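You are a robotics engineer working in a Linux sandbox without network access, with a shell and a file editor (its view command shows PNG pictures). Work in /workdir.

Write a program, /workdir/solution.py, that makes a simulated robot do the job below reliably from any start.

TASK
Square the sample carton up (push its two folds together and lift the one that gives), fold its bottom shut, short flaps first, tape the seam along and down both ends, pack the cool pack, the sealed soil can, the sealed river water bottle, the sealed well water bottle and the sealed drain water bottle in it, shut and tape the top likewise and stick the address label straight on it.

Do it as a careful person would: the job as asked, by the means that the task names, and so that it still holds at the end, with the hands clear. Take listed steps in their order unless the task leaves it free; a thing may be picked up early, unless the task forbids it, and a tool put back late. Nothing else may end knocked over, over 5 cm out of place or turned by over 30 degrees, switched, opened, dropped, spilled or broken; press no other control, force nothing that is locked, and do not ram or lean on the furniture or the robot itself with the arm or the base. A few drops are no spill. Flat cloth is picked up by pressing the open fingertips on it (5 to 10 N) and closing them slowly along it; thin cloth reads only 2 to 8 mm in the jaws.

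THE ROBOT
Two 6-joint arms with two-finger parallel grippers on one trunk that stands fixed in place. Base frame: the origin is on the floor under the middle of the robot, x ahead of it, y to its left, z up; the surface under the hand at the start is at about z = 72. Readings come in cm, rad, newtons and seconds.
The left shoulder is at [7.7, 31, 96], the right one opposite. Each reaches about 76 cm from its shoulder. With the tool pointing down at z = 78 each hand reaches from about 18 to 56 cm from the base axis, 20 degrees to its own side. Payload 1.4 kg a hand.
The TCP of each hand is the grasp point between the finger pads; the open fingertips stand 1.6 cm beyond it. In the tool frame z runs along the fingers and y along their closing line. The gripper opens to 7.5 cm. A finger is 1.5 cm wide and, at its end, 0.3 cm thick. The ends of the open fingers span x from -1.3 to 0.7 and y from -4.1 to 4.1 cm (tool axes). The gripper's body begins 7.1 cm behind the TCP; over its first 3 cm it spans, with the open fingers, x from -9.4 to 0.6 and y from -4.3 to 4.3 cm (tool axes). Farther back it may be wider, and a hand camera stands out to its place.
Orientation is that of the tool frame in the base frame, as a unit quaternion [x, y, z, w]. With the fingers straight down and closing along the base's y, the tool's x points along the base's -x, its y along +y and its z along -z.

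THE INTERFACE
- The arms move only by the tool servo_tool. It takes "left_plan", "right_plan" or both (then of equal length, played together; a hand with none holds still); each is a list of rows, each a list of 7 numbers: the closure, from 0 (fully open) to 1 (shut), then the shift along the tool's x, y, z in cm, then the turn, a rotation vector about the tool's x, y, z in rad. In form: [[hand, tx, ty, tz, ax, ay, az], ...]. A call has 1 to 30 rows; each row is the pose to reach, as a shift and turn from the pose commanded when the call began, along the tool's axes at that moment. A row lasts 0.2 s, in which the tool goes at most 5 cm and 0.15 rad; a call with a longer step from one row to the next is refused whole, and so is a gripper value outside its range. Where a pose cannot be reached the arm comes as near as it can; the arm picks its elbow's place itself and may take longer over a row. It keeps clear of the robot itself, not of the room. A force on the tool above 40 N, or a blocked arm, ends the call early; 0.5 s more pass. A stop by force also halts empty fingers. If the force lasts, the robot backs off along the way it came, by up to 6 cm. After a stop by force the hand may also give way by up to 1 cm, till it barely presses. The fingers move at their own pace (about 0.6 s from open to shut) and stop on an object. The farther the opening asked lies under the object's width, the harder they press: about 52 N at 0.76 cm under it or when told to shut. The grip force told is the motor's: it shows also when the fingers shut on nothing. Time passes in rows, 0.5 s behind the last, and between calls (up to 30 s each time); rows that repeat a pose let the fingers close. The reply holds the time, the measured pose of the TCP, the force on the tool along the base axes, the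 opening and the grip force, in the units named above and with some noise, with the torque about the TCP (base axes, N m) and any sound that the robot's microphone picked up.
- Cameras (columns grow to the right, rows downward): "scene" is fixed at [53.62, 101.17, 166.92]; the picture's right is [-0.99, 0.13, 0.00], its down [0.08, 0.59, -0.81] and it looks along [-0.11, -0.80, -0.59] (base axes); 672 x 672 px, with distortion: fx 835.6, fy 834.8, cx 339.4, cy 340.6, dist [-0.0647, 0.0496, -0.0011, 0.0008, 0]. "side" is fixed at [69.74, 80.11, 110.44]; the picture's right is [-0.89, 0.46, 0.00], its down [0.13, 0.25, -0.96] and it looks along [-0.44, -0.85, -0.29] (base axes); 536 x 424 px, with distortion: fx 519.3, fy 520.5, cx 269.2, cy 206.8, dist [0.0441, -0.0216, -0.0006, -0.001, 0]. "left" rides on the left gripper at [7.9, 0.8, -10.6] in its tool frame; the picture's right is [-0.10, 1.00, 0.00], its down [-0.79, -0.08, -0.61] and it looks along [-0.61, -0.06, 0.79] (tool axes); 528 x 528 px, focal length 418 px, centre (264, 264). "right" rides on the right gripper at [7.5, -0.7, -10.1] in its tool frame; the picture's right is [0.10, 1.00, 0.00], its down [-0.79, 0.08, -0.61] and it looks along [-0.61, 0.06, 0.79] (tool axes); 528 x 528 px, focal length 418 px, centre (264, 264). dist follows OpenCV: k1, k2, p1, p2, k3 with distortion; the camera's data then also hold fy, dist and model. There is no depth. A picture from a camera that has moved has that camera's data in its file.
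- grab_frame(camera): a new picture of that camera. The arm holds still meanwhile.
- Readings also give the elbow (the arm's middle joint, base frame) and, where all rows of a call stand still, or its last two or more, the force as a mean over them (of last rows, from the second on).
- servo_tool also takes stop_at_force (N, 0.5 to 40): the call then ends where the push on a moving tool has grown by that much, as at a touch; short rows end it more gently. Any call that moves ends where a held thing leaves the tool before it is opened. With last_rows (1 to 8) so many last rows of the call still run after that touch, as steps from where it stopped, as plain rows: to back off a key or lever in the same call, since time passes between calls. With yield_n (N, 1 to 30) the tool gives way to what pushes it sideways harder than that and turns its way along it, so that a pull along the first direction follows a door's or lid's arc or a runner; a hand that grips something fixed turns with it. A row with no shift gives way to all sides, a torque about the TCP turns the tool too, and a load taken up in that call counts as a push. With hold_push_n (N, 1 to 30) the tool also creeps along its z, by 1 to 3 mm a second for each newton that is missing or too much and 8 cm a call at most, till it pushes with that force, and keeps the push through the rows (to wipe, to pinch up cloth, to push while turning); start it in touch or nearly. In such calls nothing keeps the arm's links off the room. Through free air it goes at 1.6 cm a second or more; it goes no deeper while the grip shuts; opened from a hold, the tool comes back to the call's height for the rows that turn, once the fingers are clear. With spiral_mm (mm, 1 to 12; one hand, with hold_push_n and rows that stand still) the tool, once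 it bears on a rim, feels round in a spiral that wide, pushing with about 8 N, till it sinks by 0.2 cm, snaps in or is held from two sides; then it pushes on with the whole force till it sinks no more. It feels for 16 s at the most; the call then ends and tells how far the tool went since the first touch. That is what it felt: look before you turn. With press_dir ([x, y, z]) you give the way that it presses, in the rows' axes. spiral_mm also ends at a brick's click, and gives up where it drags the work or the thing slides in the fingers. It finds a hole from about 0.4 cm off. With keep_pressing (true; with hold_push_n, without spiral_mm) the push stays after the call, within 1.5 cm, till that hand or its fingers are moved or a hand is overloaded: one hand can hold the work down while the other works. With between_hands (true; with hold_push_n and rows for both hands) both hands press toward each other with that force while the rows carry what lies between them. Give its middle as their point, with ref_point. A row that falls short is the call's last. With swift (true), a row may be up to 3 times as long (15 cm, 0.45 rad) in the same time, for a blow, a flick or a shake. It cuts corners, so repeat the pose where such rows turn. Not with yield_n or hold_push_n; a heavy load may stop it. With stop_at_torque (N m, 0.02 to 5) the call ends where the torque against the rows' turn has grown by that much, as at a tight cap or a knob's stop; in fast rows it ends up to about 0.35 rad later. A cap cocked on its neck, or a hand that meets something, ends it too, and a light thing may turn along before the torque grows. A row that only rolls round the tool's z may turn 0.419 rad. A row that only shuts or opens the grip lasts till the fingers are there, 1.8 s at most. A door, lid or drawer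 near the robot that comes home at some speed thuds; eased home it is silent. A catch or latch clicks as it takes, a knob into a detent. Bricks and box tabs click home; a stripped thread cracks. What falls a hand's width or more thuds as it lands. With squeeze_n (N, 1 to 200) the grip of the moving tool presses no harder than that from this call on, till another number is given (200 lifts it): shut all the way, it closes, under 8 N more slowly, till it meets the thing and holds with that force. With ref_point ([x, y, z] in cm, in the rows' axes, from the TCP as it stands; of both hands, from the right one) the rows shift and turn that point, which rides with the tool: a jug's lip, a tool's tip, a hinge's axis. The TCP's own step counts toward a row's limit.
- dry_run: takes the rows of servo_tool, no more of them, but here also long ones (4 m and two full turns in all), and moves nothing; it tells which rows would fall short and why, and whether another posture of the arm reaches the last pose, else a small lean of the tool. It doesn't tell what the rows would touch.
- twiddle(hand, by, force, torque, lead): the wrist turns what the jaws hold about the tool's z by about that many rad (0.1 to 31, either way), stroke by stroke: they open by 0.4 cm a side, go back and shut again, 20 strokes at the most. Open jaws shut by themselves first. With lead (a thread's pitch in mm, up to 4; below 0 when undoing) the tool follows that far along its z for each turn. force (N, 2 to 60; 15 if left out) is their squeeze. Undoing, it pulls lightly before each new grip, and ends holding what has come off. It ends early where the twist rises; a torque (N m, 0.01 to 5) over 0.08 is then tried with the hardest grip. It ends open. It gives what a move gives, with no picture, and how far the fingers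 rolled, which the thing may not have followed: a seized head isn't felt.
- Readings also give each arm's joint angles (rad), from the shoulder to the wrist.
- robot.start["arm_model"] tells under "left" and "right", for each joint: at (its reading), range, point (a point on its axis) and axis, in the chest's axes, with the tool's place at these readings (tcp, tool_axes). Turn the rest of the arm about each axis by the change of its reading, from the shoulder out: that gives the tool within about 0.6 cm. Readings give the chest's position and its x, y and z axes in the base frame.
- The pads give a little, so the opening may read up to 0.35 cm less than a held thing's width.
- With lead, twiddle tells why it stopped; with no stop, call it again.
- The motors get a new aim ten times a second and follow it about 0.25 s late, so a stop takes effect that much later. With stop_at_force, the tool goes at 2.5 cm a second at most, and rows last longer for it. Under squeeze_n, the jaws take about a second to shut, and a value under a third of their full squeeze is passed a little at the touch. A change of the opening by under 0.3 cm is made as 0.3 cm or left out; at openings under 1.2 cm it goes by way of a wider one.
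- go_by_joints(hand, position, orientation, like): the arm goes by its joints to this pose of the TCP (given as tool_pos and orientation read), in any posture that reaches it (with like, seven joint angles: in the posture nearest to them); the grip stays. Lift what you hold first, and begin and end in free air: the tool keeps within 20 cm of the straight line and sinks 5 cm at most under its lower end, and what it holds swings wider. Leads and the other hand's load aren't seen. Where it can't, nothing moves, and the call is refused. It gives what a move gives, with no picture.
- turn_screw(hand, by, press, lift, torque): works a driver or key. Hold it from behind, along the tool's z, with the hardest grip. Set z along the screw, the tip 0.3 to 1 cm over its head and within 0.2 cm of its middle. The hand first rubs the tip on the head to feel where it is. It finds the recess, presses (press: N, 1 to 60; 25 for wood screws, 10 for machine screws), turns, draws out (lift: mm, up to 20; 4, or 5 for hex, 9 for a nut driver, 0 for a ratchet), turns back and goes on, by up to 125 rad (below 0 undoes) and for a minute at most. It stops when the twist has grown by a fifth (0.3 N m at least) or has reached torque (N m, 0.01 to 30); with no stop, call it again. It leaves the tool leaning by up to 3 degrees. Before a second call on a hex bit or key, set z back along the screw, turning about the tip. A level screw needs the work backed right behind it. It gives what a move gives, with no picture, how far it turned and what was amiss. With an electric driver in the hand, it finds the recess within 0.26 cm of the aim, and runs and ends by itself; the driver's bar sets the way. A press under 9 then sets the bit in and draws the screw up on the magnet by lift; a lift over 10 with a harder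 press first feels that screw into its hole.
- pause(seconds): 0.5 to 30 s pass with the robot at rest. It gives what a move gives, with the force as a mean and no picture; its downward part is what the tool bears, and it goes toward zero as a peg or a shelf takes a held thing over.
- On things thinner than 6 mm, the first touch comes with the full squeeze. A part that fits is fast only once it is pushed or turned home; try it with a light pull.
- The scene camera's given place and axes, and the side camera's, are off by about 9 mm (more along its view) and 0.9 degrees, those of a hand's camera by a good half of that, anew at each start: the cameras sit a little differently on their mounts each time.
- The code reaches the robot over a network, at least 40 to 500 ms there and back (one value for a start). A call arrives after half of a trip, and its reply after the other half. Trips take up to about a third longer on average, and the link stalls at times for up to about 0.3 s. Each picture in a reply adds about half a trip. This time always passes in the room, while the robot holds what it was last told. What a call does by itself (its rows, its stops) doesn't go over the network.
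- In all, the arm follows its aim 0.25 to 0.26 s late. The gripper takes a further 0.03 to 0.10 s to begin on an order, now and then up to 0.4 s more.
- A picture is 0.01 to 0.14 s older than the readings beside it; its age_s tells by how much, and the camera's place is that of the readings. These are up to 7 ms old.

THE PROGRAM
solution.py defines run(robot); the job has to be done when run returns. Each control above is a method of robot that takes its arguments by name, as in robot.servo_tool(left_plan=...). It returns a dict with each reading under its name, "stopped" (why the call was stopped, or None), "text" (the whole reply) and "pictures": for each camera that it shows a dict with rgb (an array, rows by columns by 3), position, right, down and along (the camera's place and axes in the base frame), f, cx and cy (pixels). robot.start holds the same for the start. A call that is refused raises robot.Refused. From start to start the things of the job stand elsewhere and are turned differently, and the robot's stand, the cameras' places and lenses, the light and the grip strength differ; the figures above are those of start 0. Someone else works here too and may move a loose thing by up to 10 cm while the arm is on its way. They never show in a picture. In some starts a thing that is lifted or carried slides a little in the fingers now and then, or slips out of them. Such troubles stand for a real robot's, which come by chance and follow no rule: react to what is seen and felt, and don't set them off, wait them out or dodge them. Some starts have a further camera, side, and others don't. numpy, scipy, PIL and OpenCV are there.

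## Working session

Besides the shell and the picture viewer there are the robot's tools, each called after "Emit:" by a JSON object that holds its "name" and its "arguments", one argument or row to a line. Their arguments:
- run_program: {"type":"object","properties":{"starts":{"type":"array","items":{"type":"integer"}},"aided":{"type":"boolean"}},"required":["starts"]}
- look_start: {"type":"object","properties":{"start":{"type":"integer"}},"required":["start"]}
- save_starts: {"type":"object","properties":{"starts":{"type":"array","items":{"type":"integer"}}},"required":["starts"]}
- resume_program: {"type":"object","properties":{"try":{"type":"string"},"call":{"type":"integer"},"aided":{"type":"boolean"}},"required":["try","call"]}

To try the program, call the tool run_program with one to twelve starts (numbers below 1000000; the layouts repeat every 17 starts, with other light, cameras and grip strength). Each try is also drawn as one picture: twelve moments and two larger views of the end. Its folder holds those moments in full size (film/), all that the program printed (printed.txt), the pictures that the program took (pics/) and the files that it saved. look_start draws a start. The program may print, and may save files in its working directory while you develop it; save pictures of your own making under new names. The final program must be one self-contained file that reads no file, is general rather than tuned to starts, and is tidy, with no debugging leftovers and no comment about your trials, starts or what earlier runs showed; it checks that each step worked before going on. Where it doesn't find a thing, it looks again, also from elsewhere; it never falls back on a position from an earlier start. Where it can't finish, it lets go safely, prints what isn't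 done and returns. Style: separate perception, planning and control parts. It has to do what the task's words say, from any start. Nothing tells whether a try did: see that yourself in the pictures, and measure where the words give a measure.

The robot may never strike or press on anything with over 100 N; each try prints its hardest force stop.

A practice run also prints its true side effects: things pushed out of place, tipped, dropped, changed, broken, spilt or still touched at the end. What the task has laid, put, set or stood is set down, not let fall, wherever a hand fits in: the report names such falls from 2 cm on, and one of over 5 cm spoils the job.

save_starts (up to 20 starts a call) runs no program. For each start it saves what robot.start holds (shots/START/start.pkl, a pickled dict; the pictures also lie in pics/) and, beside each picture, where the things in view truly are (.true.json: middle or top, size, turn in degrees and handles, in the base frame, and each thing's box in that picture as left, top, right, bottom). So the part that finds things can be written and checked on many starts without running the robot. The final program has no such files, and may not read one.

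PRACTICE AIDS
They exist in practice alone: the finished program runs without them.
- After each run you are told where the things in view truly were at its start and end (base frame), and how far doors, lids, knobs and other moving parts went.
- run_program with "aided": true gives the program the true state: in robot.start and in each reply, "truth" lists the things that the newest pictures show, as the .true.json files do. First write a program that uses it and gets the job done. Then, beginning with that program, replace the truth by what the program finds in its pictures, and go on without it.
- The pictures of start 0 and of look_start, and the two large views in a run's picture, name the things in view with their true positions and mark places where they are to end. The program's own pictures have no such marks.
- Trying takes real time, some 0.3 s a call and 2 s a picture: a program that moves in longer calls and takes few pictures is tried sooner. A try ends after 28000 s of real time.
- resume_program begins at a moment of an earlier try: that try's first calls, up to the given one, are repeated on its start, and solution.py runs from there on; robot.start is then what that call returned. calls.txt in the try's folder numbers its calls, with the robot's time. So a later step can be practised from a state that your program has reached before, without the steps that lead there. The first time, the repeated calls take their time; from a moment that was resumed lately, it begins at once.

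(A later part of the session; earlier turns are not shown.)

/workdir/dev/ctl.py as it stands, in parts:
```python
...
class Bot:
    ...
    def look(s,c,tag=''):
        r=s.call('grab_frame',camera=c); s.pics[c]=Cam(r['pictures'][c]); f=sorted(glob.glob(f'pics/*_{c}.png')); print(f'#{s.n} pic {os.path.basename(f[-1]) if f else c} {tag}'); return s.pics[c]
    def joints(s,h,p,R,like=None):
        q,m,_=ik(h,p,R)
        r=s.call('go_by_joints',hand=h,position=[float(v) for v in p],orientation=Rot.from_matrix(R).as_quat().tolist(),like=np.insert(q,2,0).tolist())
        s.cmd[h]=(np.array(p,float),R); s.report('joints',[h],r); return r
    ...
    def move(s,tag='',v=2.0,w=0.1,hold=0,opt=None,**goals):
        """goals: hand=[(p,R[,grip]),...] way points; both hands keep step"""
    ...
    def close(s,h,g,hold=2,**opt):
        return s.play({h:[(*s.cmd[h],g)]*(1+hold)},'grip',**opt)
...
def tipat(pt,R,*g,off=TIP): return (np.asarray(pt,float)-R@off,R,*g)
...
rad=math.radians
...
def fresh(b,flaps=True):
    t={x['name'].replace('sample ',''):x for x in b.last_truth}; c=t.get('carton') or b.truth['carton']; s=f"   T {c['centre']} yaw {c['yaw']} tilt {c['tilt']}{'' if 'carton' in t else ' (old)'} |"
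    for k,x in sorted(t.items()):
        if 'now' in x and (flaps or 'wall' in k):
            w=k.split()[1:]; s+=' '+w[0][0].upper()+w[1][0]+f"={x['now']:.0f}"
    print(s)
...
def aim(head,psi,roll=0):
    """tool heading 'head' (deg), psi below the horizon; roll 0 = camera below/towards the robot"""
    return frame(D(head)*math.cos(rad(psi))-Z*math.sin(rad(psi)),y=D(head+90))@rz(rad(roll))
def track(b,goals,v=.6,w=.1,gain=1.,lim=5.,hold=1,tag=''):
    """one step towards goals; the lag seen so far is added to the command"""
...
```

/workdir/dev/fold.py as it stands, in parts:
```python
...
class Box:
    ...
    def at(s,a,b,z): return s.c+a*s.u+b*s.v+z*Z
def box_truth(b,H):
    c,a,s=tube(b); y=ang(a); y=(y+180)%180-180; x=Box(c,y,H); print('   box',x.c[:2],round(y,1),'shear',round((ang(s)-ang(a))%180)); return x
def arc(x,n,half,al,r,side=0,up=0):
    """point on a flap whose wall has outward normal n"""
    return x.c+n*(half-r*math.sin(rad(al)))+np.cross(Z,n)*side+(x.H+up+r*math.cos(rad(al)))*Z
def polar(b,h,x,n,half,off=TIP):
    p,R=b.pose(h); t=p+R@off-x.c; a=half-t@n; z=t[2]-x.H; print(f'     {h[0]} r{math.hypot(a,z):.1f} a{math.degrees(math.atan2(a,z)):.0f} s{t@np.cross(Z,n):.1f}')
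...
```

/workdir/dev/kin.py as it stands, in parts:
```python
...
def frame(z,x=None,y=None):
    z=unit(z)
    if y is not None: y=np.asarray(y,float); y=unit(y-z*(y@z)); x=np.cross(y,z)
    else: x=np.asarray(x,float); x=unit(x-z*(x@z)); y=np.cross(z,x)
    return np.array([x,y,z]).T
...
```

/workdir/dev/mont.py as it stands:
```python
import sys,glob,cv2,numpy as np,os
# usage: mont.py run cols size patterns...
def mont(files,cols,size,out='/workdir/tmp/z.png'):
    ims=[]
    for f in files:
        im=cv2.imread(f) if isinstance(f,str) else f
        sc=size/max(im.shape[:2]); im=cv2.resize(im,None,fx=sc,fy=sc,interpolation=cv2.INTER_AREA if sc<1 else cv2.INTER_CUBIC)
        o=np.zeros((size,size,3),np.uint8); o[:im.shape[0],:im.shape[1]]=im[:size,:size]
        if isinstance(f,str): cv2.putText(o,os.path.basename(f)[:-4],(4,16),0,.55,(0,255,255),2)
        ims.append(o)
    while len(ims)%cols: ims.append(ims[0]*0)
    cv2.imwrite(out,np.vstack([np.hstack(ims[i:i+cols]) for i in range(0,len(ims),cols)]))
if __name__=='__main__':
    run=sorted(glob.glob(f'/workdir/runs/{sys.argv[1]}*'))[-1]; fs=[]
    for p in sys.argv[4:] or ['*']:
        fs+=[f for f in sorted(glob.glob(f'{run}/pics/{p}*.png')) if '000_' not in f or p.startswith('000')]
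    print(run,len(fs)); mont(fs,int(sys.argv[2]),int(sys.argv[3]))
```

Emit:
{"name": "resume_program", "arguments": {
  "try": "030_start7",
  "call": 77,
  "aided": true
}}

```text
start 7: the program ran to its end; ended at 175 s after 20 calls; force stops 0; side effects: pk carton front bottom is still touched; picture: runs/031_start7/film.png
truly, at the start (base frame, cm): sample carton middle [36.3, 14.1, 72.2], turned -70.0 degrees; cool pack middle [31.0, 35.9, 73.2], turned -28.0 degrees; sample carton inside top [32.1, 12.6, 80.3], turned -70.0 degrees; sealed soil can middle [43.6, 46.7, 73.6], turned -84.0 degrees; sealed river water bottle middle [56.0, 19.3, 75.8], turned 133.0 degrees; sealed well water bottle middle [48.2, 33.5, 75.8], turned 167.0 degrees; sealed drain water bottle middle [55.4, 54.7, 75.8], turned 44.0 degrees; address label middle [58.8, 42.0, 79.5], turned -82.0 degrees; red tape gun middle [44.2, -27.6, 74.9], turned 10.0 degrees; sample carton right bottom flap middle [34.6, -7.2, 72.5], turned to -0.0 degrees (shut 90.0, open 0.0); sample carton back bottom flap middle [33.1, -4.0, 73.1], turned to 0.0 degrees (shut 90.0, open 0.0); sample carton right wall middle [42.9, -4.3, 72.5], turned to 2.0 degrees (shut 90.0, open 0.0); sample carton back wall middle [41.7, -1.0, 73.1], turned to 178.0 degrees (shut 90.0, open 0.0)
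truly, at the end (base frame, cm): sample carton middle [36.6, -3.1, 85.1], turned -72.0 degrees; cool pack middle [31.0, 35.9, 73.2], turned -28.0 degrees; sealed soil can middle [43.6, 46.7, 73.6], turned -84.0 degrees; sealed river water bottle middle [56.0, 19.3, 75.8], turned 133.0 degrees; sealed well water bottle middle [48.2, 33.5, 75.8], turned 167.0 degrees; sealed drain water bottle middle [55.4, 54.7, 75.8], turned 44.0 degrees; address label middle [58.8, 42.0, 79.5], turned -82.0 degrees; sample carton front bottom flap middle [36.6, -3.1, 94.3], turned to -0.0 degrees (shut 90.0, open 0.0); sample carton back bottom flap middle [52.5, 1.4, 94.3], turned to -2.0 degrees (shut 90.0, open 0.0); sample carton left bottom flap middle [41.8, 6.8, 91.7], turned to 62.8 degrees (shut 90.0, open 0.0); sample carton right bottom flap middle [47.2, -8.6, 92.0], turned to 57.5 degrees (shut 90.0, open 0.0); sample carton front top flap middle [36.7, -3.1, 76.0], turned to 0.4 degrees (shut 90.0, open 0.0); sample carton right wall middle [48.2, -11.9, 85.1], turned to 87.3 degrees (shut 90.0, open 0.0); sample carton left wall middle [40.8, 10.3, 85.1], turned to 87.3 degrees (shut 90.0, open 0.0); sample carton back wall middle [52.4, 1.4, 85.1], turned to 92.7 degrees (shut 90.0, open 0.0); sample carton right top flap middle [48.2, -11.9, 76.4], turned to 0.5 degrees (shut 90.0, open 0.0)
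truly, parts that move: sample carton right bottom flap turns from 90 (shut) to 0 (open) degrees: -0 at the start, -3.3 to 110.4 on the way, 57.5 at the end; sample carton back bottom flap turns from 90 (shut) to 0 (open) degrees: 0 at the start, -2.2 to 0.2 on the way, -2 at the end; sample carton right wall turns from 90 (shut) to 0 (open) degrees: 2 at the start, 2 to 97.7 on the way, 87.3 at the end; sample carton back wall turns from 90 (shut) to 0 (open) degrees: 178 at the start, 82.3 to 178 on the way, 92.7 at the end; sample carton left bottom flap turns from 90 (shut) to 0 (open) degrees: -0.3 at the start, -0.3 to 116.8 on the way, 62.8 at the end; sample carton front bottom flap turns from 90 (shut) to 0 (open) degrees: -0.7 at the start, -3.5 to -0 on the way, -0 at the end; sample carton left wall turns from 90 (shut) to 0 (open) degrees: 97.7 at the start, 86.7 to 97.7 on the way, 87.3 at the end; sample carton right top flap turns from 90 (shut) to 0 (open) degrees: 0.5 at the start, 0.5 to 0.5 on the way, 0.5 at the end
```

```bash
cd /workdir; dev/lg | grep -v pic; python3 dev/mont.py 0 3 400 1
```

```text
/workdir/runs/031_start7
resumed 030 77 t 131.9 131.9
   box [41.35  4.1 ] -75.4 shear 89
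#78  L p38.2,17.1,89.4 d0.2,0.2,0.4 a1 F-0,1,2 g0.0 
#79 grip R p43.8,-8.2,96.9 d-0.2,-0.3,-0.2 a0 F-1,-1,-1 g3.0 
#80  R p43.8,-8.2,102.5 d-0.2,-0.3,-0.6 a0 F-1,-1,-2 g3.0 
   T [33.4, 2.0, 85.1] yaw -75.0 tilt 90 | Bb=0 Bw=91 Fb=-1 Ft=0 Lb=63 Lt=-1 Lw=89 Rb=-1 Rw=89
#81  R p44.5,-9.8,97.2 d0.0,-0.1,0.3 a1 F0,0,1 g0.0 
#82  R p44.3,-8.0,96.6 d0.4,-1.1,-0.2 a2 F-0,-3,1 g0.0 | L p38.1,17.0,88.9 d0.1,0.5,0.2 a1 F0,3,1 g0.0 
   T [33.7, 2.2, 85.2] yaw -73.0 tilt 90 | Bb=0 Bw=93 Fb=-1 Ft=0 Lb=63 Lt=-1 Lw=87 Rb=8 Rw=87
     r r5.7 a-1 s0.2
#83  R p44.1,-6.3,96.9 d0.9,-1.9,0.1 a3 F-2,-5,0 g0.0 | L p38.1,17.3,88.6 d0.1,1.0,-0.2 a3 F-1,3,0 g0.0 
   T [33.6, 2.5, 85.4] yaw -73.0 tilt 90 | Bb=0 Bw=93 Fb=-1 Lb=63 Lt=-1 Lw=87 Rb=19 Rt=0 Rw=87
     r r6.1 a15 s0.3
#84  R p43.6,-4.1,95.8 d1.1,-1.7,0.1 a3 F-1,-5,-0 g0.0 | L p38.0,17.2,88.5 d0.0,1.4,-0.7 a4 F-0,5,1 g0.0 
   T [33.9, 2.4, 85.1] yaw -72.0 tilt 90 | Bb=0 Bw=93 Fb=-1 Lb=63 Lt=-1 Lw=87 Rb=40 Rt=0 Rw=87
     r r6.1 a39 s0.3
#85  R p43.2,-3.2,94.8 d1.1,-1.6,0.3 a3 F0,-5,0 g0.0 | L p37.9,17.1,88.5 d-0.1,1.5,-1.1 a5 F-3,4,0 g0.0 
   T [33.8, 2.3, 85.1] yaw -73.0 tilt 90 | Bb=-0 Bw=93 Fb=-1 Lb=63 Lt=-1 Lw=87 Rb=53 Rt=0 Rw=87
     r r6.1 a52 s0.1
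#86  R p43.0,-2.5,93.7 d1.1,-1.7,0.8 a4 F-2,-5,2 g0.0 | L p37.8,17.0,88.6 d-0.3,1.5,-1.3 a5 F-2,4,-1 g0.0 
   T [33.8, 2.2, 85.1] yaw -73.0 tilt 90 | Bb=-2 Bw=93 Fb=-1 Lb=63 Lt=-1 Lw=87 Rb=66 Rt=0 Rw=87
     r r6.1 a64 s0.1
#87  R p42.8,-1.6,92.0 d0.8,-1.4,1.0 a3 F-2,-3,2 g0.0 | L p38.0,16.9,88.7 d-0.3,1.5,-1.4 a5 F-0,4,-0 g0.0 
   T [33.9, 2.1, 85.1] yaw -73.0 tilt 90 | Bb=-2 Bw=92 Fb=-1 Lb=63 Lt=-1 Lw=88 Rb=85 Rt=0 Rw=88
     r r6.3 a82 s-0.1
#88  R p42.7,-1.3,90.8 d0.5,-0.7,1.6 a2 F0,-2,4 g0.0 | L p38.0,16.8,88.8 d-0.3,1.3,-1.4 a5 F-1,3,-1 g0.0 
   T [34.0, 2.0, 85.1] yaw -73.0 tilt 90 | Bb=-2 Bw=92 Fb=-1 Lb=63 Lt=-1 Lw=88 Rb=96 Rt=0 Rw=88
     r r6.6 a93 s-0.1
#89  R p43.0,-1.3,88.9 d0.5,0.2,1.6 a3 F-0,-1,3 g0.0 | L p37.8,16.2,89.1 d-0.5,0.6,-1.1 a3 F1,1,-1 g0.0 
   T [34.1, 1.5, 85.1] yaw -73.0 tilt 90 | Bb=-2 Bw=93 Fb=-1 Lb=63 Lt=-1 Lw=87 Rb=110 Rt=0 Rw=87
     r r6.8 a110 s0.3
#90  R p42.9,-2.8,86.7 d0.1,0.3,0.8 a2 F0,1,2 g0.0 | L p38.3,16.2,89.4 d-0.2,-0.0,-0.5 a1 F-1,-0,-0 g0.0 
   T [35.0, -3.1, 85.1] yaw -72.0 tilt 90 | Bb=-2 Bt=0 Bw=93 Fb=-1 Ft=0 Lb=63 Lw=87 Rb=61 Rw=87
     r r6.7 a133 s-0.3
#91  R p43.1,-3.2,86.4 d-0.1,0.5,0.5 a1 F0,2,2 g0.0 | L p38.0,16.6,89.1 d-0.3,-0.1,-0.3 a1 F-0,-1,-0 g0.0 
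   T [35.1, -3.5, 85.1] yaw -71.0 tilt 90 | Bb=-2 Bt=0 Bw=93 Fb=-1 Ft=0 Lb=63 Lw=87 Rb=62 Rw=87
     r r6.5 a138 s-0.1
#92  R p43.0,-2.7,100.3 d0.0,-0.1,-0.8 a1 F-1,1,-2 g0.0 
   T [35.1, -3.5, 85.1] yaw -71.0 tilt 90 | Bb=-2 Bw=93 Fb=-1 Ft=0 Lb=63 Lt=-1 Lw=87 Rb=58 Rw=87
   T [35.1, -3.5, 85.1] yaw -71.0 tilt 90 | Bb=-2 Bw=93 Fb=-1 Ft=0 Lb=63 Lt=-1 Lw=87 Rb=58 Rw=87
   box [43.  -1.3] -71.1 shear 87
#94  L p40.1,15.7,102.8 d-0.2,-0.3,-0.2 a0 F-4,-1,-2 g0.0 | R p45.3,-9.9,102.6 d-0.3,0.2,-0.6 a1 F3,1,2 g0.0 
#95  R p34.3,-5.0,89.4 d-0.3,-0.1,-0.3 a0 F-2,-0,0 g0.0 
#96  L p52.2,3.4,103.4 d-0.4,0.5,6.2 a1 F-5,2,-2 g0.0 
    ! left hand out of reach, approached as far as the arm can: row 10 (row 10: the arm can't take that pose from this posture; short by 0.5 cm and 0.017 rad)
ABORTED
/workdir/runs/031_start7 2
```

View /workdir/tmp/z.png

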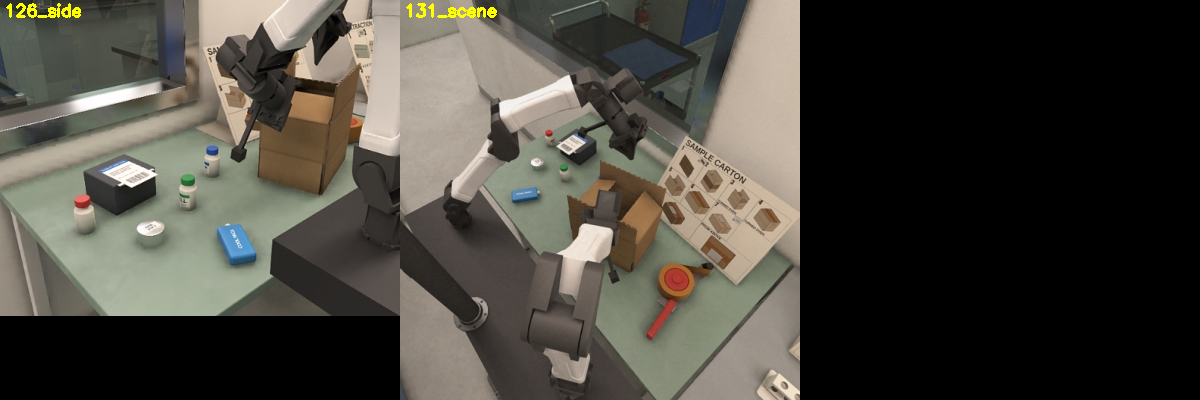

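```bash
cd /workdir
echo "031 95" > dev/resume.txt; cat > dev/exp.py <<'E'
from fold import *
def main(b):
    x=box_truth(b,18.1); u,v=x.u,x.v; U=x.yaw
    RR=aim(U+90+45,50); back={'right':tipat(x.at(0,-8.3,16.5),RR)}
    def P(al,r=6.3,up=0): return tipat(arc(x,v,8,al,r,0,up),aim(U+25,45),1)
    b.move(left=[P(-25,up=4),P(-25)],hold=1)
    for al in (5,15,25,35,45,55,70):
        track(b,{'left':P(al),**back},gain=.85); fresh(b); polar(b,'left',x,v,8)
    b.look('side'); b.look('scene')
E
python3 dev/dry.py | grep -v '^   '
```

```text
resumed 031 95 t 172.2 172.2
dry done
```

Emit:
{"name": "resume_program", "arguments": {
  "try": "031_start7",
  "call": 95,
  "aided": true
}}

```text
start 7: the program ran to its end; ended at 189 s after 9 calls; force stops 0; side effects: pk carton back bottom is still touched; pk carton front bottom is still touched; picture: runs/032_start7/film.png
truly, at the start (base frame, cm): sample carton middle [36.3, 14.1, 72.2], turned -70.0 degrees; cool pack middle [31.0, 35.9, 73.2], turned -28.0 degrees; sample carton inside top [32.1, 12.6, 80.3], turned -70.0 degrees; sealed soil can middle [43.6, 46.7, 73.6], turned -84.0 degrees; sealed river water bottle middle [56.0, 19.3, 75.8], turned 133.0 degrees; sealed well water bottle middle [48.2, 33.5, 75.8], turned 167.0 degrees; sealed drain water bottle middle [55.4, 54.7, 75.8], turned 44.0 degrees; address label middle [58.8, 42.0, 79.5], turned -82.0 degrees; red tape gun middle [44.2, -27.6, 74.9], turned 10.0 degrees; sample carton right bottom flap middle [34.6, -7.2, 72.5], turned to -0.0 degrees (shut 90.0, open 0.0); sample carton back bottom flap middle [33.1, -4.0, 73.1], turned to 0.0 degrees (shut 90.0, open 0.0); sample carton right wall middle [42.9, -4.3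, 72.5], turned to 2.0 degrees (shut 90.0, open 0.0); sample carton back wall middle [41.7, -1.0, 73.1], turned to 178.0 degrees (shut 90.0, open 0.0)
truly, at the end (base frame, cm): sample carton middle [37.6, -2.5, 85.1], turned -72.0 degrees; cool pack middle [31.0, 35.9, 73.2], turned -28.0 degrees; sealed soil can middle [43.6, 46.7, 73.6], turned -84.0 degrees; sealed river water bottle middle [56.0, 19.3, 75.8], turned 133.0 degrees; sealed well water bottle middle [48.2, 33.5, 75.8], turned 167.0 degrees; sealed drain water bottle middle [55.4, 54.7, 75.8], turned 44.0 degrees; address label middle [58.8, 42.0, 79.5], turned -82.0 degrees; sample carton back bottom flap middle [53.2, 2.0, 94.3], turned to 1.8 degrees (shut 90.0, open 0.0); sample carton front bottom flap middle [37.7, -2.5, 94.3], turned to 1.6 degrees (shut 90.0, open 0.0); sample carton left bottom flap middle [42.9, 7.4, 91.7], turned to 62.9 degrees (shut 90.0, open 0.0); sample carton back wall middle [53.3, 2.0, 85.1], turned to 91.8 degrees (shut 90.0, open 0.0); sample carton right bottom flap middle [48.1, -8.1, 92.0], turned to 57.6 degrees (shut 90.0, open 0.0); sample carton front top flap middle [37.7, -2.5, 76.0], turned to 1.2 degrees (shut 90.0, open 0.0); sample carton right wall middle [49.0, -11.4, 85.1], turned to 88.2 degrees (shut 90.0, open 0.0); sample carton left wall middle [41.9, 10.9, 85.1], turned to 88.2 degrees (shut 90.0, open 0.0); sample carton right top flap middle [49.0, -11.3, 76.4], turned to 0.5 degrees (shut 90.0, open 0.0)
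truly, parts that move: sample carton right bottom flap turns from 90 (shut) to 0 (open) degrees: -0 at the start, -3.3 to 110.4 on the way, 57.6 at the end; sample carton back bottom flap turns from 90 (shut) to 0 (open) degrees: 0 at the start, -2.2 to 4.4 on the way, 1.8 at the end; sample carton right wall turns from 90 (shut) to 0 (open) degrees: 2 at the start, 2 to 89.7 on the way, 88.2 at the end; sample carton back wall turns from 90 (shut) to 0 (open) degrees: 178 at the start, 90.3 to 178 on the way, 91.8 at the end; sample carton left bottom flap turns from 90 (shut) to 0 (open) degrees: 62.8 at the start, 62.8 to 62.9 on the way, 62.9 at the end; sample carton front bottom flap turns from 90 (shut) to 0 (open) degrees: -1.4 at the start, -1.4 to 5 on the way, 1.6 at the end; sample carton left wall turns from 90 (shut) to 0 (open) degrees: 89.7 at the start, 86.7 to 89.7 on the way, 88.2 at the end; sample carton right top flap turns from 90 (shut) to 0 (open) degrees: 0.5 at the start, 0.5 to 0.5 on the way, 0.5 at the end
```

```bash
cd /workdir; dev/lg | grep -v pic; python3 dev/mont.py 0 3 400 1
```

```text
/workdir/runs/032_start7
resumed 031 95 t 172.2 172.2
   box [44.5  -0.85] -71.5 shear 87
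#96  L p54.0,3.4,97.9 d0.2,0.1,0.9 a1 F0,0,2 g0.0 
#97  L p53.1,3.2,97.7 d2.4,0.9,0.9 a5 F6,0,2 g0.0 | R p35.3,-4.7,89.6 d-1.1,-0.5,-0.5 a2 F-5,-3,1 g0.0 
   T [37.0, -2.9, 85.1] yaw -73.0 tilt 90 | Bb=4 Bw=90 Fb=5 Ft=0 Lb=63 Lw=90 Rb=58 Rt=0 Rw=90
     l r6.8 a-17 s0.1
#98  L p52.6,3.3,98.0 d4.9,2.1,1.4 a10 F14,1,1 g0.0 | R p35.2,-4.6,89.6 d-2.0,-0.6,-0.6 a3 F-8,-4,3 g0.0 
   T [37.0, -2.8, 85.1] yaw -72.0 tilt 90 | Bb=4 Bw=90 Fb=5 Ft=1 Lb=63 Lw=90 Rb=58 Rt=0 Rw=90
     l r6.9 a-13 s0.4
#99  L p52.2,3.4,98.1 d7.5,3.6,2.2 a16 F15,6,0 g0.0 | R p35.1,-4.5,89.6 d-2.8,-0.7,-0.7 a5 F-12,-6,6 g0.0 
   T [36.9, -2.7, 85.1] yaw -72.0 tilt 90 | Bb=4 Bw=90 Fb=5 Ft=1 Lb=63 Lw=90 Rb=58 Rt=0 Rw=90
     l r7.0 a-11 s0.7
#100  L p52.0,3.5,98.1 d8.4,4.3,2.9 a21 F11,6,0 g0.0 | R p35.1,-4.5,89.6 d-3.4,-0.7,-0.7 a7 F-13,-7,7 g0.0 
   T [36.9, -2.6, 85.1] yaw -71.0 tilt 89 | Bb=4 Bw=90 Fb=5 Ft=1 Lb=63 Lw=90 Rb=58 Rt=0 Rw=90
     l r6.9 a-9 s0.9
#101  L p51.9,3.5,97.9 d9.0,4.6,3.6 a23 F12,7,2 g0.0 | R p35.2,-4.4,89.6 d-4.0,-0.7,-0.8 a8 F-13,-8,6 g0.0 
   T [36.8, -2.6, 85.1] yaw -71.0 tilt 90 | Bb=4 Bw=90 Fb=5 Ft=2 Lb=63 Lw=90 Rb=58 Rt=0 Rw=90
     l r6.7 a-8 s0.8
#102  L p52.2,3.2,97.9 d10.0,4.5,4.6 a24 F13,9,6 g0.0 | R p35.5,-4.4,89.6 d-4.1,-0.6,-0.9 a9 F-14,-8,5 g0.0 
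   T [37.1, -2.6, 85.1] yaw -72.0 tilt 90 | Bb=4 Bw=90 Fb=5 Ft=2 Lb=63 Lw=90 Rb=58 Rt=0 Rw=90
     l r6.8 a-10 s0.4
#103  L p53.7,3.0,98.5 d12.2,4.3,7.0 a30 F-1,1,-0 g0.0 | R p35.1,-4.5,89.3 d-4.6,-0.7,-1.2 a10 F-1,0,-0 g0.0 stopped in row 5 (left hand): the arm was blocked (hand on something outside); th
ABORTED
/workdir/runs/032_start7 1
```

```bash
cd /workdir
echo "031 92" > dev/resume.txt; cat >> dev/fold.py <<'E'
SKI=np.array([-4.95,0,-1.2])
def ski(x,a,side,z,tilt=31.6,lean=0):
    t=rad(tilt); R=rv(x.u*rad(lean))@frame(-Z*math.cos(t)-x.u*math.sin(t),x=-x.u)
    return tipat(x.at(a,side,z),R,1,off=SKI)
def roll(x,al,ins=2.5,r=5.3,ps=15,g=None,down=0):
    Q=rv(x.u*rad(al)); tip=x.at(-11.5+ins,8,x.H-down)+Q@Z*r
    return tipat(tip,Q@aim(x.yaw,ps),*([] if g is None else [g]))
E
cat > dev/exp.py <<'E'
from fold import *
def main(b):
    x=box_truth(b,18.1); u,v=x.u,x.v; U=x.yaw; H=x.H
    b.move(left=[(b.cmd['left'][0]-3*u,None),roll(x,0,ins=-4,g=.3)])
    b.joints('right',*ski(x,0,-2.6,H+9)[:2])
    b.move(right=ski(x,0,-2.6,H+5),hold=1); b.look('side')
    for z in (3,1.2,-.3,-.5): track(b,{'right':ski(x,0,-2.6,H+z)},gain=.85); fresh(b)
    hold={'right':ski(x,0,-2.6,H-.5)}
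    b.move(left=roll(x,0),v=1,hold=1); b.look('side'); b.close('left',1); fresh(b)
    for al in (12,24,36,46): track(b,{'left':roll(x,al,down=.7),**hold},gain=.6); fresh(b)
    b.look('side'); b.look('scene')
    b.move(right=ski(x,0,-3,H+11),v=1,hold=1); fresh(b)
    for al in (58,70): track(b,{'left':roll(x,al,down=.7)},gain=.6); fresh(b)
    b.look('side')
    b.move(left=roll(x,45),hold=1); b.close('left',.65); b.move(left=roll(x,42,ins=-3),v=1,hold=1); fresh(b); b.look('scene')
E
python3 dev/dry.py | grep -v '^   '
```

```text
resumed 031 92 t 163.1 163.1
  WARN #112 {'lik': 0.2}
dry done
```

Emit:
{"name": "resume_program", "arguments": {
  "try": "031_start7",
  "call": 92,
  "aided": true
}}

```text
start 7: the program ran to its end; ended at 198 s after 25 calls; force stops 0; side effects: none; picture: runs/033_start7/film.png
truly, at the start (base frame, cm): sample carton middle [36.3, 14.1, 72.2], turned -70.0 degrees; cool pack middle [31.0, 35.9, 73.2], turned -28.0 degrees; sample carton inside top [32.1, 12.6, 80.3], turned -70.0 degrees; sealed soil can middle [43.6, 46.7, 73.6], turned -84.0 degrees; sealed river water bottle middle [56.0, 19.3, 75.8], turned 133.0 degrees; sealed well water bottle middle [48.2, 33.5, 75.8], turned 167.0 degrees; sealed drain water bottle middle [55.4, 54.7, 75.8], turned 44.0 degrees; address label middle [58.8, 42.0, 79.5], turned -82.0 degrees; red tape gun middle [44.2, -27.6, 74.9], turned 10.0 degrees; sample carton right bottom flap middle [34.6, -7.2, 72.5], turned to -0.0 degrees (shut 90.0, open 0.0); sample carton back bottom flap middle [33.1, -4.0, 73.1], turned to 0.0 degrees (shut 90.0, open 0.0); sample carton right wall middle [42.9, -4.3, 72.5], turned to 2.0 degrees (shut 90.0, open 0.0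); sample carton back wall middle [41.7, -1.0, 73.1], turned to 178.0 degrees (shut 90.0, open 0.0)
truly, at the end (base frame, cm): sample carton middle [35.2, -5.2, 85.1], turned -70.0 degrees; cool pack middle [31.0, 35.9, 73.2], turned -28.0 degrees; sample carton inside top [42.9, -2.4, 89.6], turned -70.0 degrees; sealed soil can middle [43.6, 46.7, 73.6], turned -84.0 degrees; sealed river water bottle middle [56.0, 19.3, 75.8], turned 133.0 degrees; sealed well water bottle middle [48.2, 33.5, 75.8], turned 167.0 degrees; sealed drain water bottle middle [55.4, 54.7, 75.8], turned 44.0 degrees; address label middle [58.8, 42.0, 79.5], turned -82.0 degrees; sample carton left bottom flap middle [40.3, 5.1, 89.9], turned to 88.3 degrees (shut 90.0, open 0.0); sample carton front bottom flap middle [35.1, -5.2, 94.3], turned to -1.4 degrees (shut 90.0, open 0.0); sample carton left wall middle [38.8, 8.8, 85.1], turned to 92.0 degrees (shut 90.0, open 0.0); sample carton back bottom flap middle [48.3, 0.1, 93.6], turned to 33.4 degrees (shut 90.0, open 0.0); sample carton right bottom flap middle [45.3, -9.4, 90.4], turned to 82.3 degrees (shut 90.0, open 0.0); sample carton back wall middle [50.4, 0.9, 85.1], turned to 88.0 degrees (shut 90.0, open 0.0); sample carton left top flap middle [38.8, 8.9, 76.4], turned to -1.1 degrees (shut 90.0, open 0.0); sample carton right wall middle [46.8, -13.1, 85.1], turned to 92.0 degrees (shut 90.0, open 0.0)
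truly, parts that move: sample carton right bottom flap turns from 90 (shut) to 0 (open) degrees: -0 at the start, -3.3 to 110.4 on the way, 82.3 at the end; sample carton back bottom flap turns from 90 (shut) to 0 (open) degrees: 0 at the start, -2.2 to 70.9 on the way, 33.4 at the end; sample carton right wall turns from 90 (shut) to 0 (open) degrees: 2 at the start, 2 to 92.3 on the way, 92 at the end; sample carton back wall turns from 90 (shut) to 0 (open) degrees: 178 at the start, 87.7 to 178 on the way, 88 at the end; sample carton left bottom flap turns from 90 (shut) to 0 (open) degrees: 62.8 at the start, 62.8 to 89.2 on the way, 88.3 at the end; sample carton front bottom flap turns from 90 (shut) to 0 (open) degrees: -1.4 at the start, -1.5 to -1.3 on the way, -1.4 at the end; sample carton left wall turns from 90 (shut) to 0 (open) degrees: 89.7 at the start, 86.7 to 92.3 on the way, 92 at the end; sample carton right top flap turns from 90 (shut) to 0 (open) degrees: 0.5 at the start, 0.5 to 0.5 on the way, 0.5 at the end
```

```bash
cd /workdir; dev/lg | grep -v pic; python3 dev/mont.py 0 3 480 12 13 14 15
```

```text
/workdir/runs/033_start7
resumed 031 92 t 163.1 163.1
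   box [43.  -1.3] -71.1 shear 87
#93  L p44.8,17.2,96.1 d-0.3,-0.2,0.2 a1 F-1,0,1 g5.3 
#94 joints R p39.0,2.5,100.0 d-0.0,0.1,-0.6 a1 F-0,-1,-0 g0.0 
#95  R p38.8,2.4,96.5 d-0.1,-0.1,-0.2 a1 F3,2,0 g0.0 
#97  R p39.1,2.5,94.8 d-0.0,-0.0,-0.0 a1 F1,0,0 g0.0 
   T [35.1, -3.5, 85.1] yaw -71.0 tilt 90 | Bb=-2 Bw=93 Fb=-1 Ft=0 Lb=63 Lt=-1 Lw=87 Rb=58 Rw=87
#98  R p39.0,2.6,93.7 d0.1,0.2,0.8 a1 F1,0,4 g0.0 
   T [35.1, -3.6, 85.1] yaw -71.0 tilt 90 | Bb=-2 Bw=93 Fb=-1 Ft=0 Lb=69 Lt=-1 Lw=87 Rb=64 Rw=87
#99  R p39.1,2.8,92.4 d0.1,0.5,1.7 a3 F0,-0,3 g0.0 
   T [35.1, -3.6, 85.1] yaw -71.0 tilt 90 | Bb=-2 Bw=93 Fb=-2 Ft=0 Lb=80 Lt=-1 Lw=87 Rb=73 Rw=87
#100  R p39.0,2.7,91.9 d0.2,0.7,2.1 a3 F-0,-0,4 g0.0 
   T [35.1, -3.6, 85.1] yaw -71.0 tilt 90 | Bb=-2 Bw=92 Fb=-1 Ft=0 Lb=84 Lt=-1 Lw=88 Rb=77 Rw=88
#101  L p46.8,11.4,95.9 d-0.4,0.2,-0.0 a0 F-2,0,0 g5.3 
#103 grip L p47.1,11.5,95.9 d-0.0,0.3,0.0 a1 F-2,0,0 g0.3 
   T [35.0, -3.7, 85.1] yaw -71.0 tilt 90 | Bb=3 Bw=92 Fb=-1 Ft=1 Lb=84 Lt=-1 Lw=88 Rb=77
#104  L p46.4,11.1,95.7 d0.4,0.4,0.7 a2 F1,2,3 g0.3 | R p39.1,2.5,91.8 d0.3,0.4,1.8 a2 F-1,-1,3 g0.0 
   T [35.1, -4.1, 85.1] yaw -72.0 tilt 90 | Bb=13 Bw=90 Fb=-1 Ft=0 Lb=86 Lt=-1 Lw=90 Rb=78
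#105  L p45.3,10.6,95.5 d0.6,0.4,1.2 a4 F2,4,8 g0.3 | R p39.0,2.4,91.7 d0.2,0.2,1.7 a2 F0,0,3 g0.0 
   T [34.9, -4.5, 85.1] yaw -73.0 tilt 89 | Bb=22 Bw=88 Fb=-1 Ft=1 Lb=86 Lt=-1 Lw=91 Rb=79 Rw=92
#106  L p44.4,10.2,95.6 d0.8,0.3,2.2 a6 F2,6,10 g0.6 | R p38.7,2.5,91.8 d-0.2,0.1,1.6 a2 F1,-1,2 g0.0 
   T [34.6, -4.7, 85.1] yaw -73.0 tilt 88 | Bb=27 Bw=88 Fb=-1 Ft=0 Lb=87 Lt=-1 Lw=92 Rb=80 Rw=92
#107  L p43.2,9.5,93.5 d0.5,-0.2,1.4 a2 F1,2,3 g0.3 | R p39.1,2.5,91.4 d0.0,0.2,1.2 a1 F-2,-1,2 g0.0 
   T [35.4, -5.3, 85.2] yaw -71.0 tilt 90 | Bb=50 Bw=88 Fb=-1 Ft=1 Lb=89 Lt=-1 Lw=92 Rb=85
#110  R p38.7,2.3,101.8 d0.1,0.0,-0.9 a1 F0,-1,-1 g0.0 
   T [35.4, -5.3, 85.2] yaw -71.0 tilt 90 | Bb=50 Bt=1 Bw=88 Fb=-1 Ft=1 Lb=89 Lt=-1 Lw=92 Rb=85
#111  L p42.6,9.5,92.7 d0.4,-0.3,1.0 a2 F1,-0,3 g0.3 
   T [35.4, -5.3, 85.2] yaw -71.0 tilt 90 | Bb=60 Bt=1 Bw=88 Fb=-1 Ft=1 Lb=89 Lt=-1 Lw=92 Rb=86
#112  L p42.0,9.5,91.6 d0.2,-0.2,0.8 a2 F-0,0,2 g0.3 
   T [35.4, -5.2, 85.2] yaw -71.0 tilt 89 | Bb=71 Bt=1 Bw=88 Fb=-1 Ft=0 Lb=89 Lt=-1 Lw=92 Rb=88
#114  L p43.2,9.9,93.9 d-0.1,-0.0,-0.3 a0 F-1,-2,-0 g0.3 
#115 grip L p43.2,10.0,94.0 d-0.1,0.1,-0.3 a0 F-0,-0,-1 g2.7 
#116  L p41.9,15.0,94.3 d0.2,-0.2,-0.1 a0 F1,-1,-1 g2.7 
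   T [35.2, -5.2, 85.1] yaw -70.0 tilt 90 | Bb=33 Bw=88 Fb=-1 Lb=88 Lt=-1 Lw=92 Rb=82 Rw=92
/workdir/runs/033_start7 6
```

View /workdir/tmp/z.png

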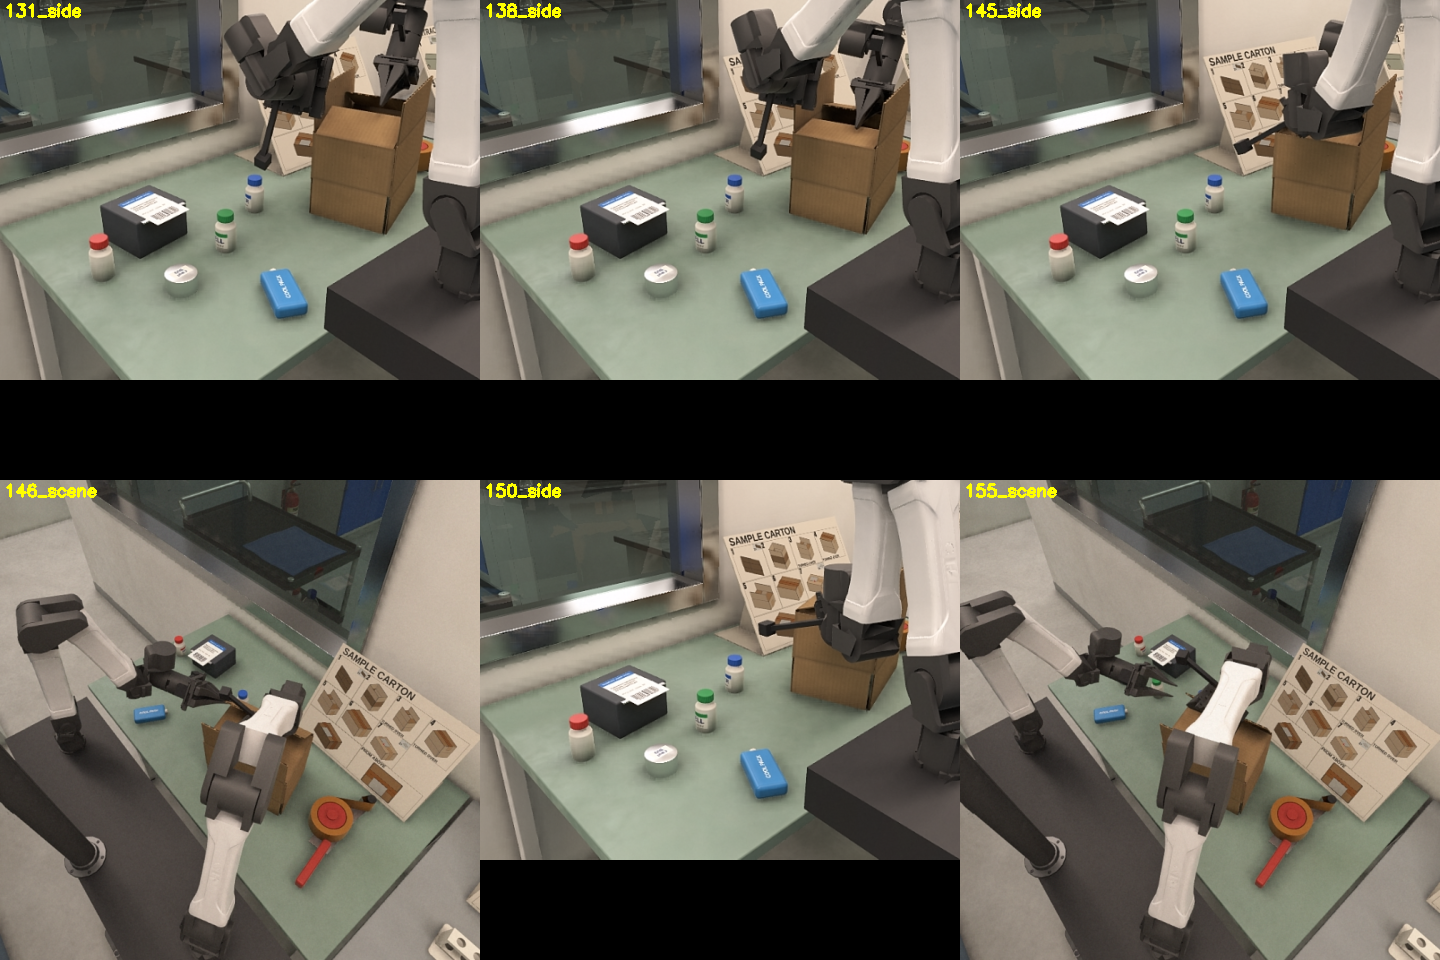

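```bash
cd /workdir
echo "033 114" > dev/resume.txt; cat > dev/exp.py <<'E'
from fold import *
def main(b):
    x=box_truth(b,18.1); u,v=x.u,x.v; U=x.yaw; H=x.H
    hold={'left':(b.cmd['left'][0]-.5*Z,b.cmd['left'][1])}
    def P(al,r=6.3,up=0,a=0): return tipat(arc(x,-v,8,al,r,a,up),aim(U+120,np.interp(al,[0,90],[35,60])),1)
    b.move(right=(b.cmd['right'][0]+6*u,None)); b.joints('right',*P(-25,up=6,a=2)[:2]); b.move(right=P(-25),hold=1)
    for al in (5,20,35,50,65,80,92,100):
        track(b,{'right':P(al),**hold},gain=.85); fresh(b); polar(b,'right',x,-v,8)
    b.close('left',.65); b.move(left=roll(x,42,ins=-3),v=1,hold=1); fresh(b); b.look('side')
    x=box_truth(b,18.1); G=4.2
    def L(al,up=0): return tipat(arc(x,v,8,al,5.8,7.5,up),aim(U,45),1-G/7.5,off=TIP+[0,G/2+.15,0])
    b.move(left=[(b.cmd['left'][0]+3*Z-2*u,aim(U,35)),L(10,2),L(20)],hold=1)
    for al in (45,60,75,90,97): track(b,{'left':L(al)},gain=.85); fresh(b)
    b.move(right=P(80,up=8,a=6),hold=1); fresh(b); b.look('side'); b.look('left')
    b.mem['box']=(x.c,x.yaw)
E
python3 dev/dry.py | grep -v '^   '
```

```text
resumed 033 114 t 194.5 194.5
  WARN #115 {'rik': 0.8}
  WARN #130 {'pair': 0.6}
  WARN #131 {'pair': 0.4}
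  WARN #132 {'pair': 0.2}
  WARN #133 {'pair': 0.2}
  WARN #134 {'pair': 0.3}
dry done
```

```bash
cd /workdir; sed -i 's/def P(al,r=6.3,up=0,a=0): return tipat(arc(x,-v,8,al,r,a,up),aim(U+120/def P(al,r=6.3,up=0,a=1): return tipat(arc(x,-v,8,al,r,a,up),aim(U+128/' dev/exp.py; python3 dev/dry.py | grep -v '^   '
```

```text
resumed 033 114 t 194.5 194.5
  WARN #115 {'rik': 0.8}
  WARN #132 {'pair': 0.9}
  WARN #133 {'pair': 0.8}
  WARN #134 {'pair': 0.8}
dry done
```

Emit:
{"name": "resume_program", "arguments": {
  "try": "033_start7",
  "call": 114,
  "aided": true
}}

```text
start 7: the program ran to its end; ended at 233 s after 23 calls; force stops 0; side effects: pk carton back bottom is still touched; picture: runs/034_start7/film.png
truly, at the start (base frame, cm): sample carton middle [36.3, 14.1, 72.2], turned -70.0 degrees; cool pack middle [31.0, 35.9, 73.2], turned -28.0 degrees; sample carton inside top [32.1, 12.6, 80.3], turned -70.0 degrees; sealed soil can middle [43.6, 46.7, 73.6], turned -84.0 degrees; sealed river water bottle middle [56.0, 19.3, 75.8], turned 133.0 degrees; sealed well water bottle middle [48.2, 33.5, 75.8], turned 167.0 degrees; sealed drain water bottle middle [55.4, 54.7, 75.8], turned 44.0 degrees; address label middle [58.8, 42.0, 79.5], turned -82.0 degrees; red tape gun middle [44.2, -27.6, 74.9], turned 10.0 degrees; sample carton right bottom flap middle [34.6, -7.2, 72.5], turned to -0.0 degrees (shut 90.0, open 0.0); sample carton back bottom flap middle [33.1, -4.0, 73.1], turned to 0.0 degrees (shut 90.0, open 0.0); sample carton right wall middle [42.9, -4.3, 72.5], turned to 2.0 degrees (shut 90.0, open 0.0); sample carton back wall middle [41.7, -1.0, 73.1], turned to 178.0 degrees (shut 90.0, open 0.0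)
truly, at the end (base frame, cm): sample carton middle [47.7, -1.3, 85.1], turned -30.0 degrees; cool pack middle [31.0, 35.9, 73.2], turned -28.0 degrees; sample carton inside top [51.8, 5.8, 89.6], turned -30.0 degrees; sealed soil can middle [43.6, 46.7, 73.6], turned -84.0 degrees; sealed river water bottle middle [56.0, 19.3, 75.8], turned 133.0 degrees; sealed well water bottle middle [48.2, 33.5, 75.8], turned 167.0 degrees; sealed drain water bottle middle [55.4, 54.7, 75.8], turned 44.0 degrees; address label middle [58.8, 42.0, 79.5], turned -82.0 degrees; sample carton left bottom flap middle [45.3, 9.4, 89.8], turned to 90.0 degrees (shut 90.0, open 0.0); sample carton back bottom flap middle [54.2, 9.2, 90.2], turned to 90.3 degrees (shut 90.0, open 0.0); sample carton front bottom flap middle [47.9, -0.9, 94.3], turned to 5.7 degrees (shut 90.0, open 0.0); sample carton left wall middle [41.9, 11.6, 85.1], turned to 88.5 degrees (shut 90.0, open 0.0); sample carton back wall middle [56.3, 12.7, 85.1], turned to 91.5 degrees (shut 90.0, open 0.0); sample carton right bottom flap middle [58.6, 2.0, 89.8], turned to 90.0 degrees (shut 90.0, open 0.0); sample carton left top flap middle [41.8, 11.6, 76.4], turned to -1.1 degrees (shut 90.0, open 0.0); sample carton back top flap middle [56.1, 12.5, 76.0], turned to 3.7 degrees (shut 90.0, open 0.0)
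truly, parts that move: sample carton right bottom flap turns from 90 (shut) to 0 (open) degrees: -0 at the start, -0 to 90 on the way, 90 at the end; sample carton back bottom flap turns from 90 (shut) to 0 (open) degrees: 0 at the start, -2.1 to 90.3 on the way, 90.3 at the end; sample carton right wall turns from 90 (shut) to 0 (open) degrees: 2 at the start, 2 to 92.3 on the way, 88.5 at the end; sample carton back wall turns from 90 (shut) to 0 (open) degrees: 178 at the start, 87.7 to 178 on the way, 91.5 at the end; sample carton left wall turns from 90 (shut) to 0 (open) degrees: 86.7 at the start, 86.7 to 92.3 on the way, 88.5 at the end; sample carton front bottom flap turns from 90 (shut) to 0 (open) degrees: -1.3 at the start, -1.5 to 18 on the way, 5.7 at the end; sample carton left bottom flap turns from 90 (shut) to 0 (open) degrees: 62.8 at the start, 62.8 to 90 on the way, 90 at the end; sample carton left top flap turns from 90 (shut) to 0 (open) degrees: -1.2 at the start, -1.2 to -1.1 on the way, -1.1 at the end
```

```bash
cd /workdir; dev/lg | grep -v pic; python3 dev/mont.py 0 3 480 15 16 17 18
```

```text
/workdir/runs/034_start7
resumed 033 114 t 194.5 194.5
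   box [42.85 -2.25] -70.8 shear 93
#115  R p40.7,-3.3,101.8 d0.1,0.1,-0.9 a1 F2,2,-0 g0.0 
#116 joints R p32.8,-8.6,102.8 d0.1,0.1,0.0 a1 F2,1,2 g0.0 
#117  R p32.4,-7.8,97.1 d-0.1,-0.0,0.3 a0 F-0,0,2 g0.0 
#118  R p35.0,-6.7,96.7 d-0.6,-0.1,-0.5 a1 F-2,-1,-1 g0.0 | L p43.2,9.9,93.9 d-0.2,0.0,-0.0 a0 F-1,-0,-0 g0.3 
   T [35.3, -5.2, 85.2] yaw -71.0 tilt 90 | Bb=47 Bw=88 Fb=2 Ft=0 Lb=89 Lt=-1 Lw=92 Rb=85 Rw=92
     r r5.5 a0 s0.9
#119  R p36.2,-6.1,96.8 d-1.3,-0.1,-0.7 a3 F-4,-2,-1 g0.0 | L p43.7,10.3,93.9 d0.3,0.5,0.2 a2 F1,0,1 g0.3 
   T [36.4, -4.8, 85.2] yaw -69.0 tilt 90 | Bb=48 Bw=88 Fb=4 Ft=0 Lb=89 Lt=-1 Lw=92 Rb=85 Rw=92
     r r5.8 a14 s0.8
#120  R p37.7,-5.5,96.5 d-1.9,-0.1,-0.6 a4 F-5,-2,0 g0.0 | L p44.1,10.8,93.8 d1.1,1.3,0.2 a5 F2,2,0 g0.3 
   T [37.3, -4.4, 85.2] yaw -67.0 tilt 90 | Bb=48 Bw=88 Fb=9 Ft=0 Lb=89 Lt=-1 Lw=92 Rb=85 Rw=92
     r r5.9 a29 s0.7
#121  R p38.5,-5.2,95.4 d-2.7,-0.2,-0.5 a6 F-7,-3,2 g0.0 | L p44.4,11.0,93.8 d2.0,2.1,0.2 a8 F3,3,0 g0.3 
   T [37.9, -4.2, 85.1] yaw -66.0 tilt 90 | Bb=48 Bw=88 Fb=14 Ft=-0 Lb=88 Lt=-1 Lw=92 Rb=86 Rw=92
     r r5.4 a43 s0.7
#122  R p39.1,-5.1,93.8 d-3.8,-0.6,-0.7 a8 F-9,-4,4 g0.0 | L p44.7,11.3,93.7 d3.1,3.2,0.2 a12 F6,4,-0 g0.3 
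   T [38.8, -4.0, 85.1] yaw -64.0 tilt 90 | Bb=49 Bw=89 Fb=15 Ft=-2 Lb=88 Lt=-1 Lw=91 Rb=86 Rw=91
     r r4.7 a60 s0.9
#123  R p39.3,-5.1,92.5 d-5.0,-1.2,-0.7 a11 F-11,-7,5 g0.0 | L p44.8,11.4,93.7 d4.2,4.2,0.2 a16 F7,4,0 g0.3 
   T [39.3, -3.9, 85.1] yaw -63.0 tilt 90 | Bb=49 Bw=89 Fb=15 Ft=-4 Lb=88 Lt=-1 Lw=91 Rb=86 Rw=91
     r r4.3 a77 s1.1
#124  R p39.7,-5.0,91.8 d-5.8,-1.7,-0.2 a12 F-14,-7,8 g0.0 | L p45.1,11.5,93.7 d5.3,5.1,0.1 a19 F8,7,-1 g0.3 
   T [39.8, -3.7, 85.1] yaw -62.0 tilt 90 | Bb=50 Bw=89 Fb=18 Ft=-6 Lb=88 Lt=-1 Lw=91 Rb=86 Rw=91
     r r4.6 a88 s1.1
#125  R p40.7,-4.4,90.8 d-5.2,-1.4,0.3 a11 F-13,-9,12 g0.0 | L p45.9,12.3,93.7 d6.2,5.8,0.1 a23 F8,6,0 g0.3 
   T [41.2, -3.1, 85.1] yaw -61.0 tilt 90 | Bb=49 Bw=89 Fb=17 Ft=-7 Lb=88 Lt=-1 Lw=91 Rb=86 Rw=91
     r r5.9 a97 s0.9
#126 grip L p40.5,6.6,94.1 d0.8,0.1,0.5 a3 F3,1,-1 g2.6 
#127  L p41.4,13.9,94.3 d-0.0,-0.4,-0.1 a1 F2,-1,-2 g2.6 
   T [46.1, -1.8, 85.1] yaw -40.0 tilt 90 | Bb=33 Bw=92 Fb=5 Ft=-1 Lb=83 Lt=-1 Lw=88 Rb=87 Rw=88
   box [51.5   4.35] -39.6 shear 88
#129  L p52.3,13.7,96.1 d0.1,0.0,-0.7 a1 F2,0,-0 g4.3 
#130  L p51.3,13.6,96.2 d1.2,0.6,0.3 a2 F3,2,1 g4.3 
   T [46.4, -1.9, 85.1] yaw -36.0 tilt 90 | Bb=34 Bw=92 Fb=5 Ft=-1 Lb=83 Lt=-1 Lw=88 Rb=88 Rw=88
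#131  L p50.4,12.6,95.2 d2.0,0.4,1.2 a5 F4,0,2 g4.3 
   T [46.4, -2.0, 85.1] yaw -35.0 tilt 90 | Bb=50 Bt=1 Bw=92 Fb=5 Ft=-0 Lb=86 Lw=88 Rb=88 Rw=88
#132  L p49.9,12.1,94.1 d2.8,-0.0,2.3 a8 F4,1,5 g4.3 
   T [46.4, -1.9, 85.1] yaw -35.0 tilt 90 | Bb=63 Bt=0 Bw=92 Fb=6 Ft=0 Lb=87 Lw=88 Rb=89 Rw=88
#133  L p49.6,11.8,93.1 d3.3,-0.7,3.7 a10 F2,-0,5 g4.3 
   T [46.4, -1.9, 85.1] yaw -34.0 tilt 90 | Bb=73 Bt=0 Bw=92 Fb=6 Ft=1 Lb=88 Lw=88 Rb=89 Rw=88
#134  L p48.2,11.7,91.3 d2.4,-1.4,3.9 a9 F-1,-0,9 g4.3 
   T [46.3, -1.7, 85.1] yaw -34.0 tilt 90 | Bb=90 Bw=92 Fb=6 Ft=1 Lb=90 Lt=-1 Lw=88 Rb=90 Rw=88
#135  R p51.2,-2.4,101.3 d-0.1,0.2,0.7 a1 F0,1,0 g0.0 
   T [47.7, -1.3, 85.1] yaw -30.0 tilt 90 | Bb=90 Bt=4 Bw=92 Fb=6 Lb=90 Lt=-1 Lw=88 Rb=90
/workdir/runs/034_start7 3
```

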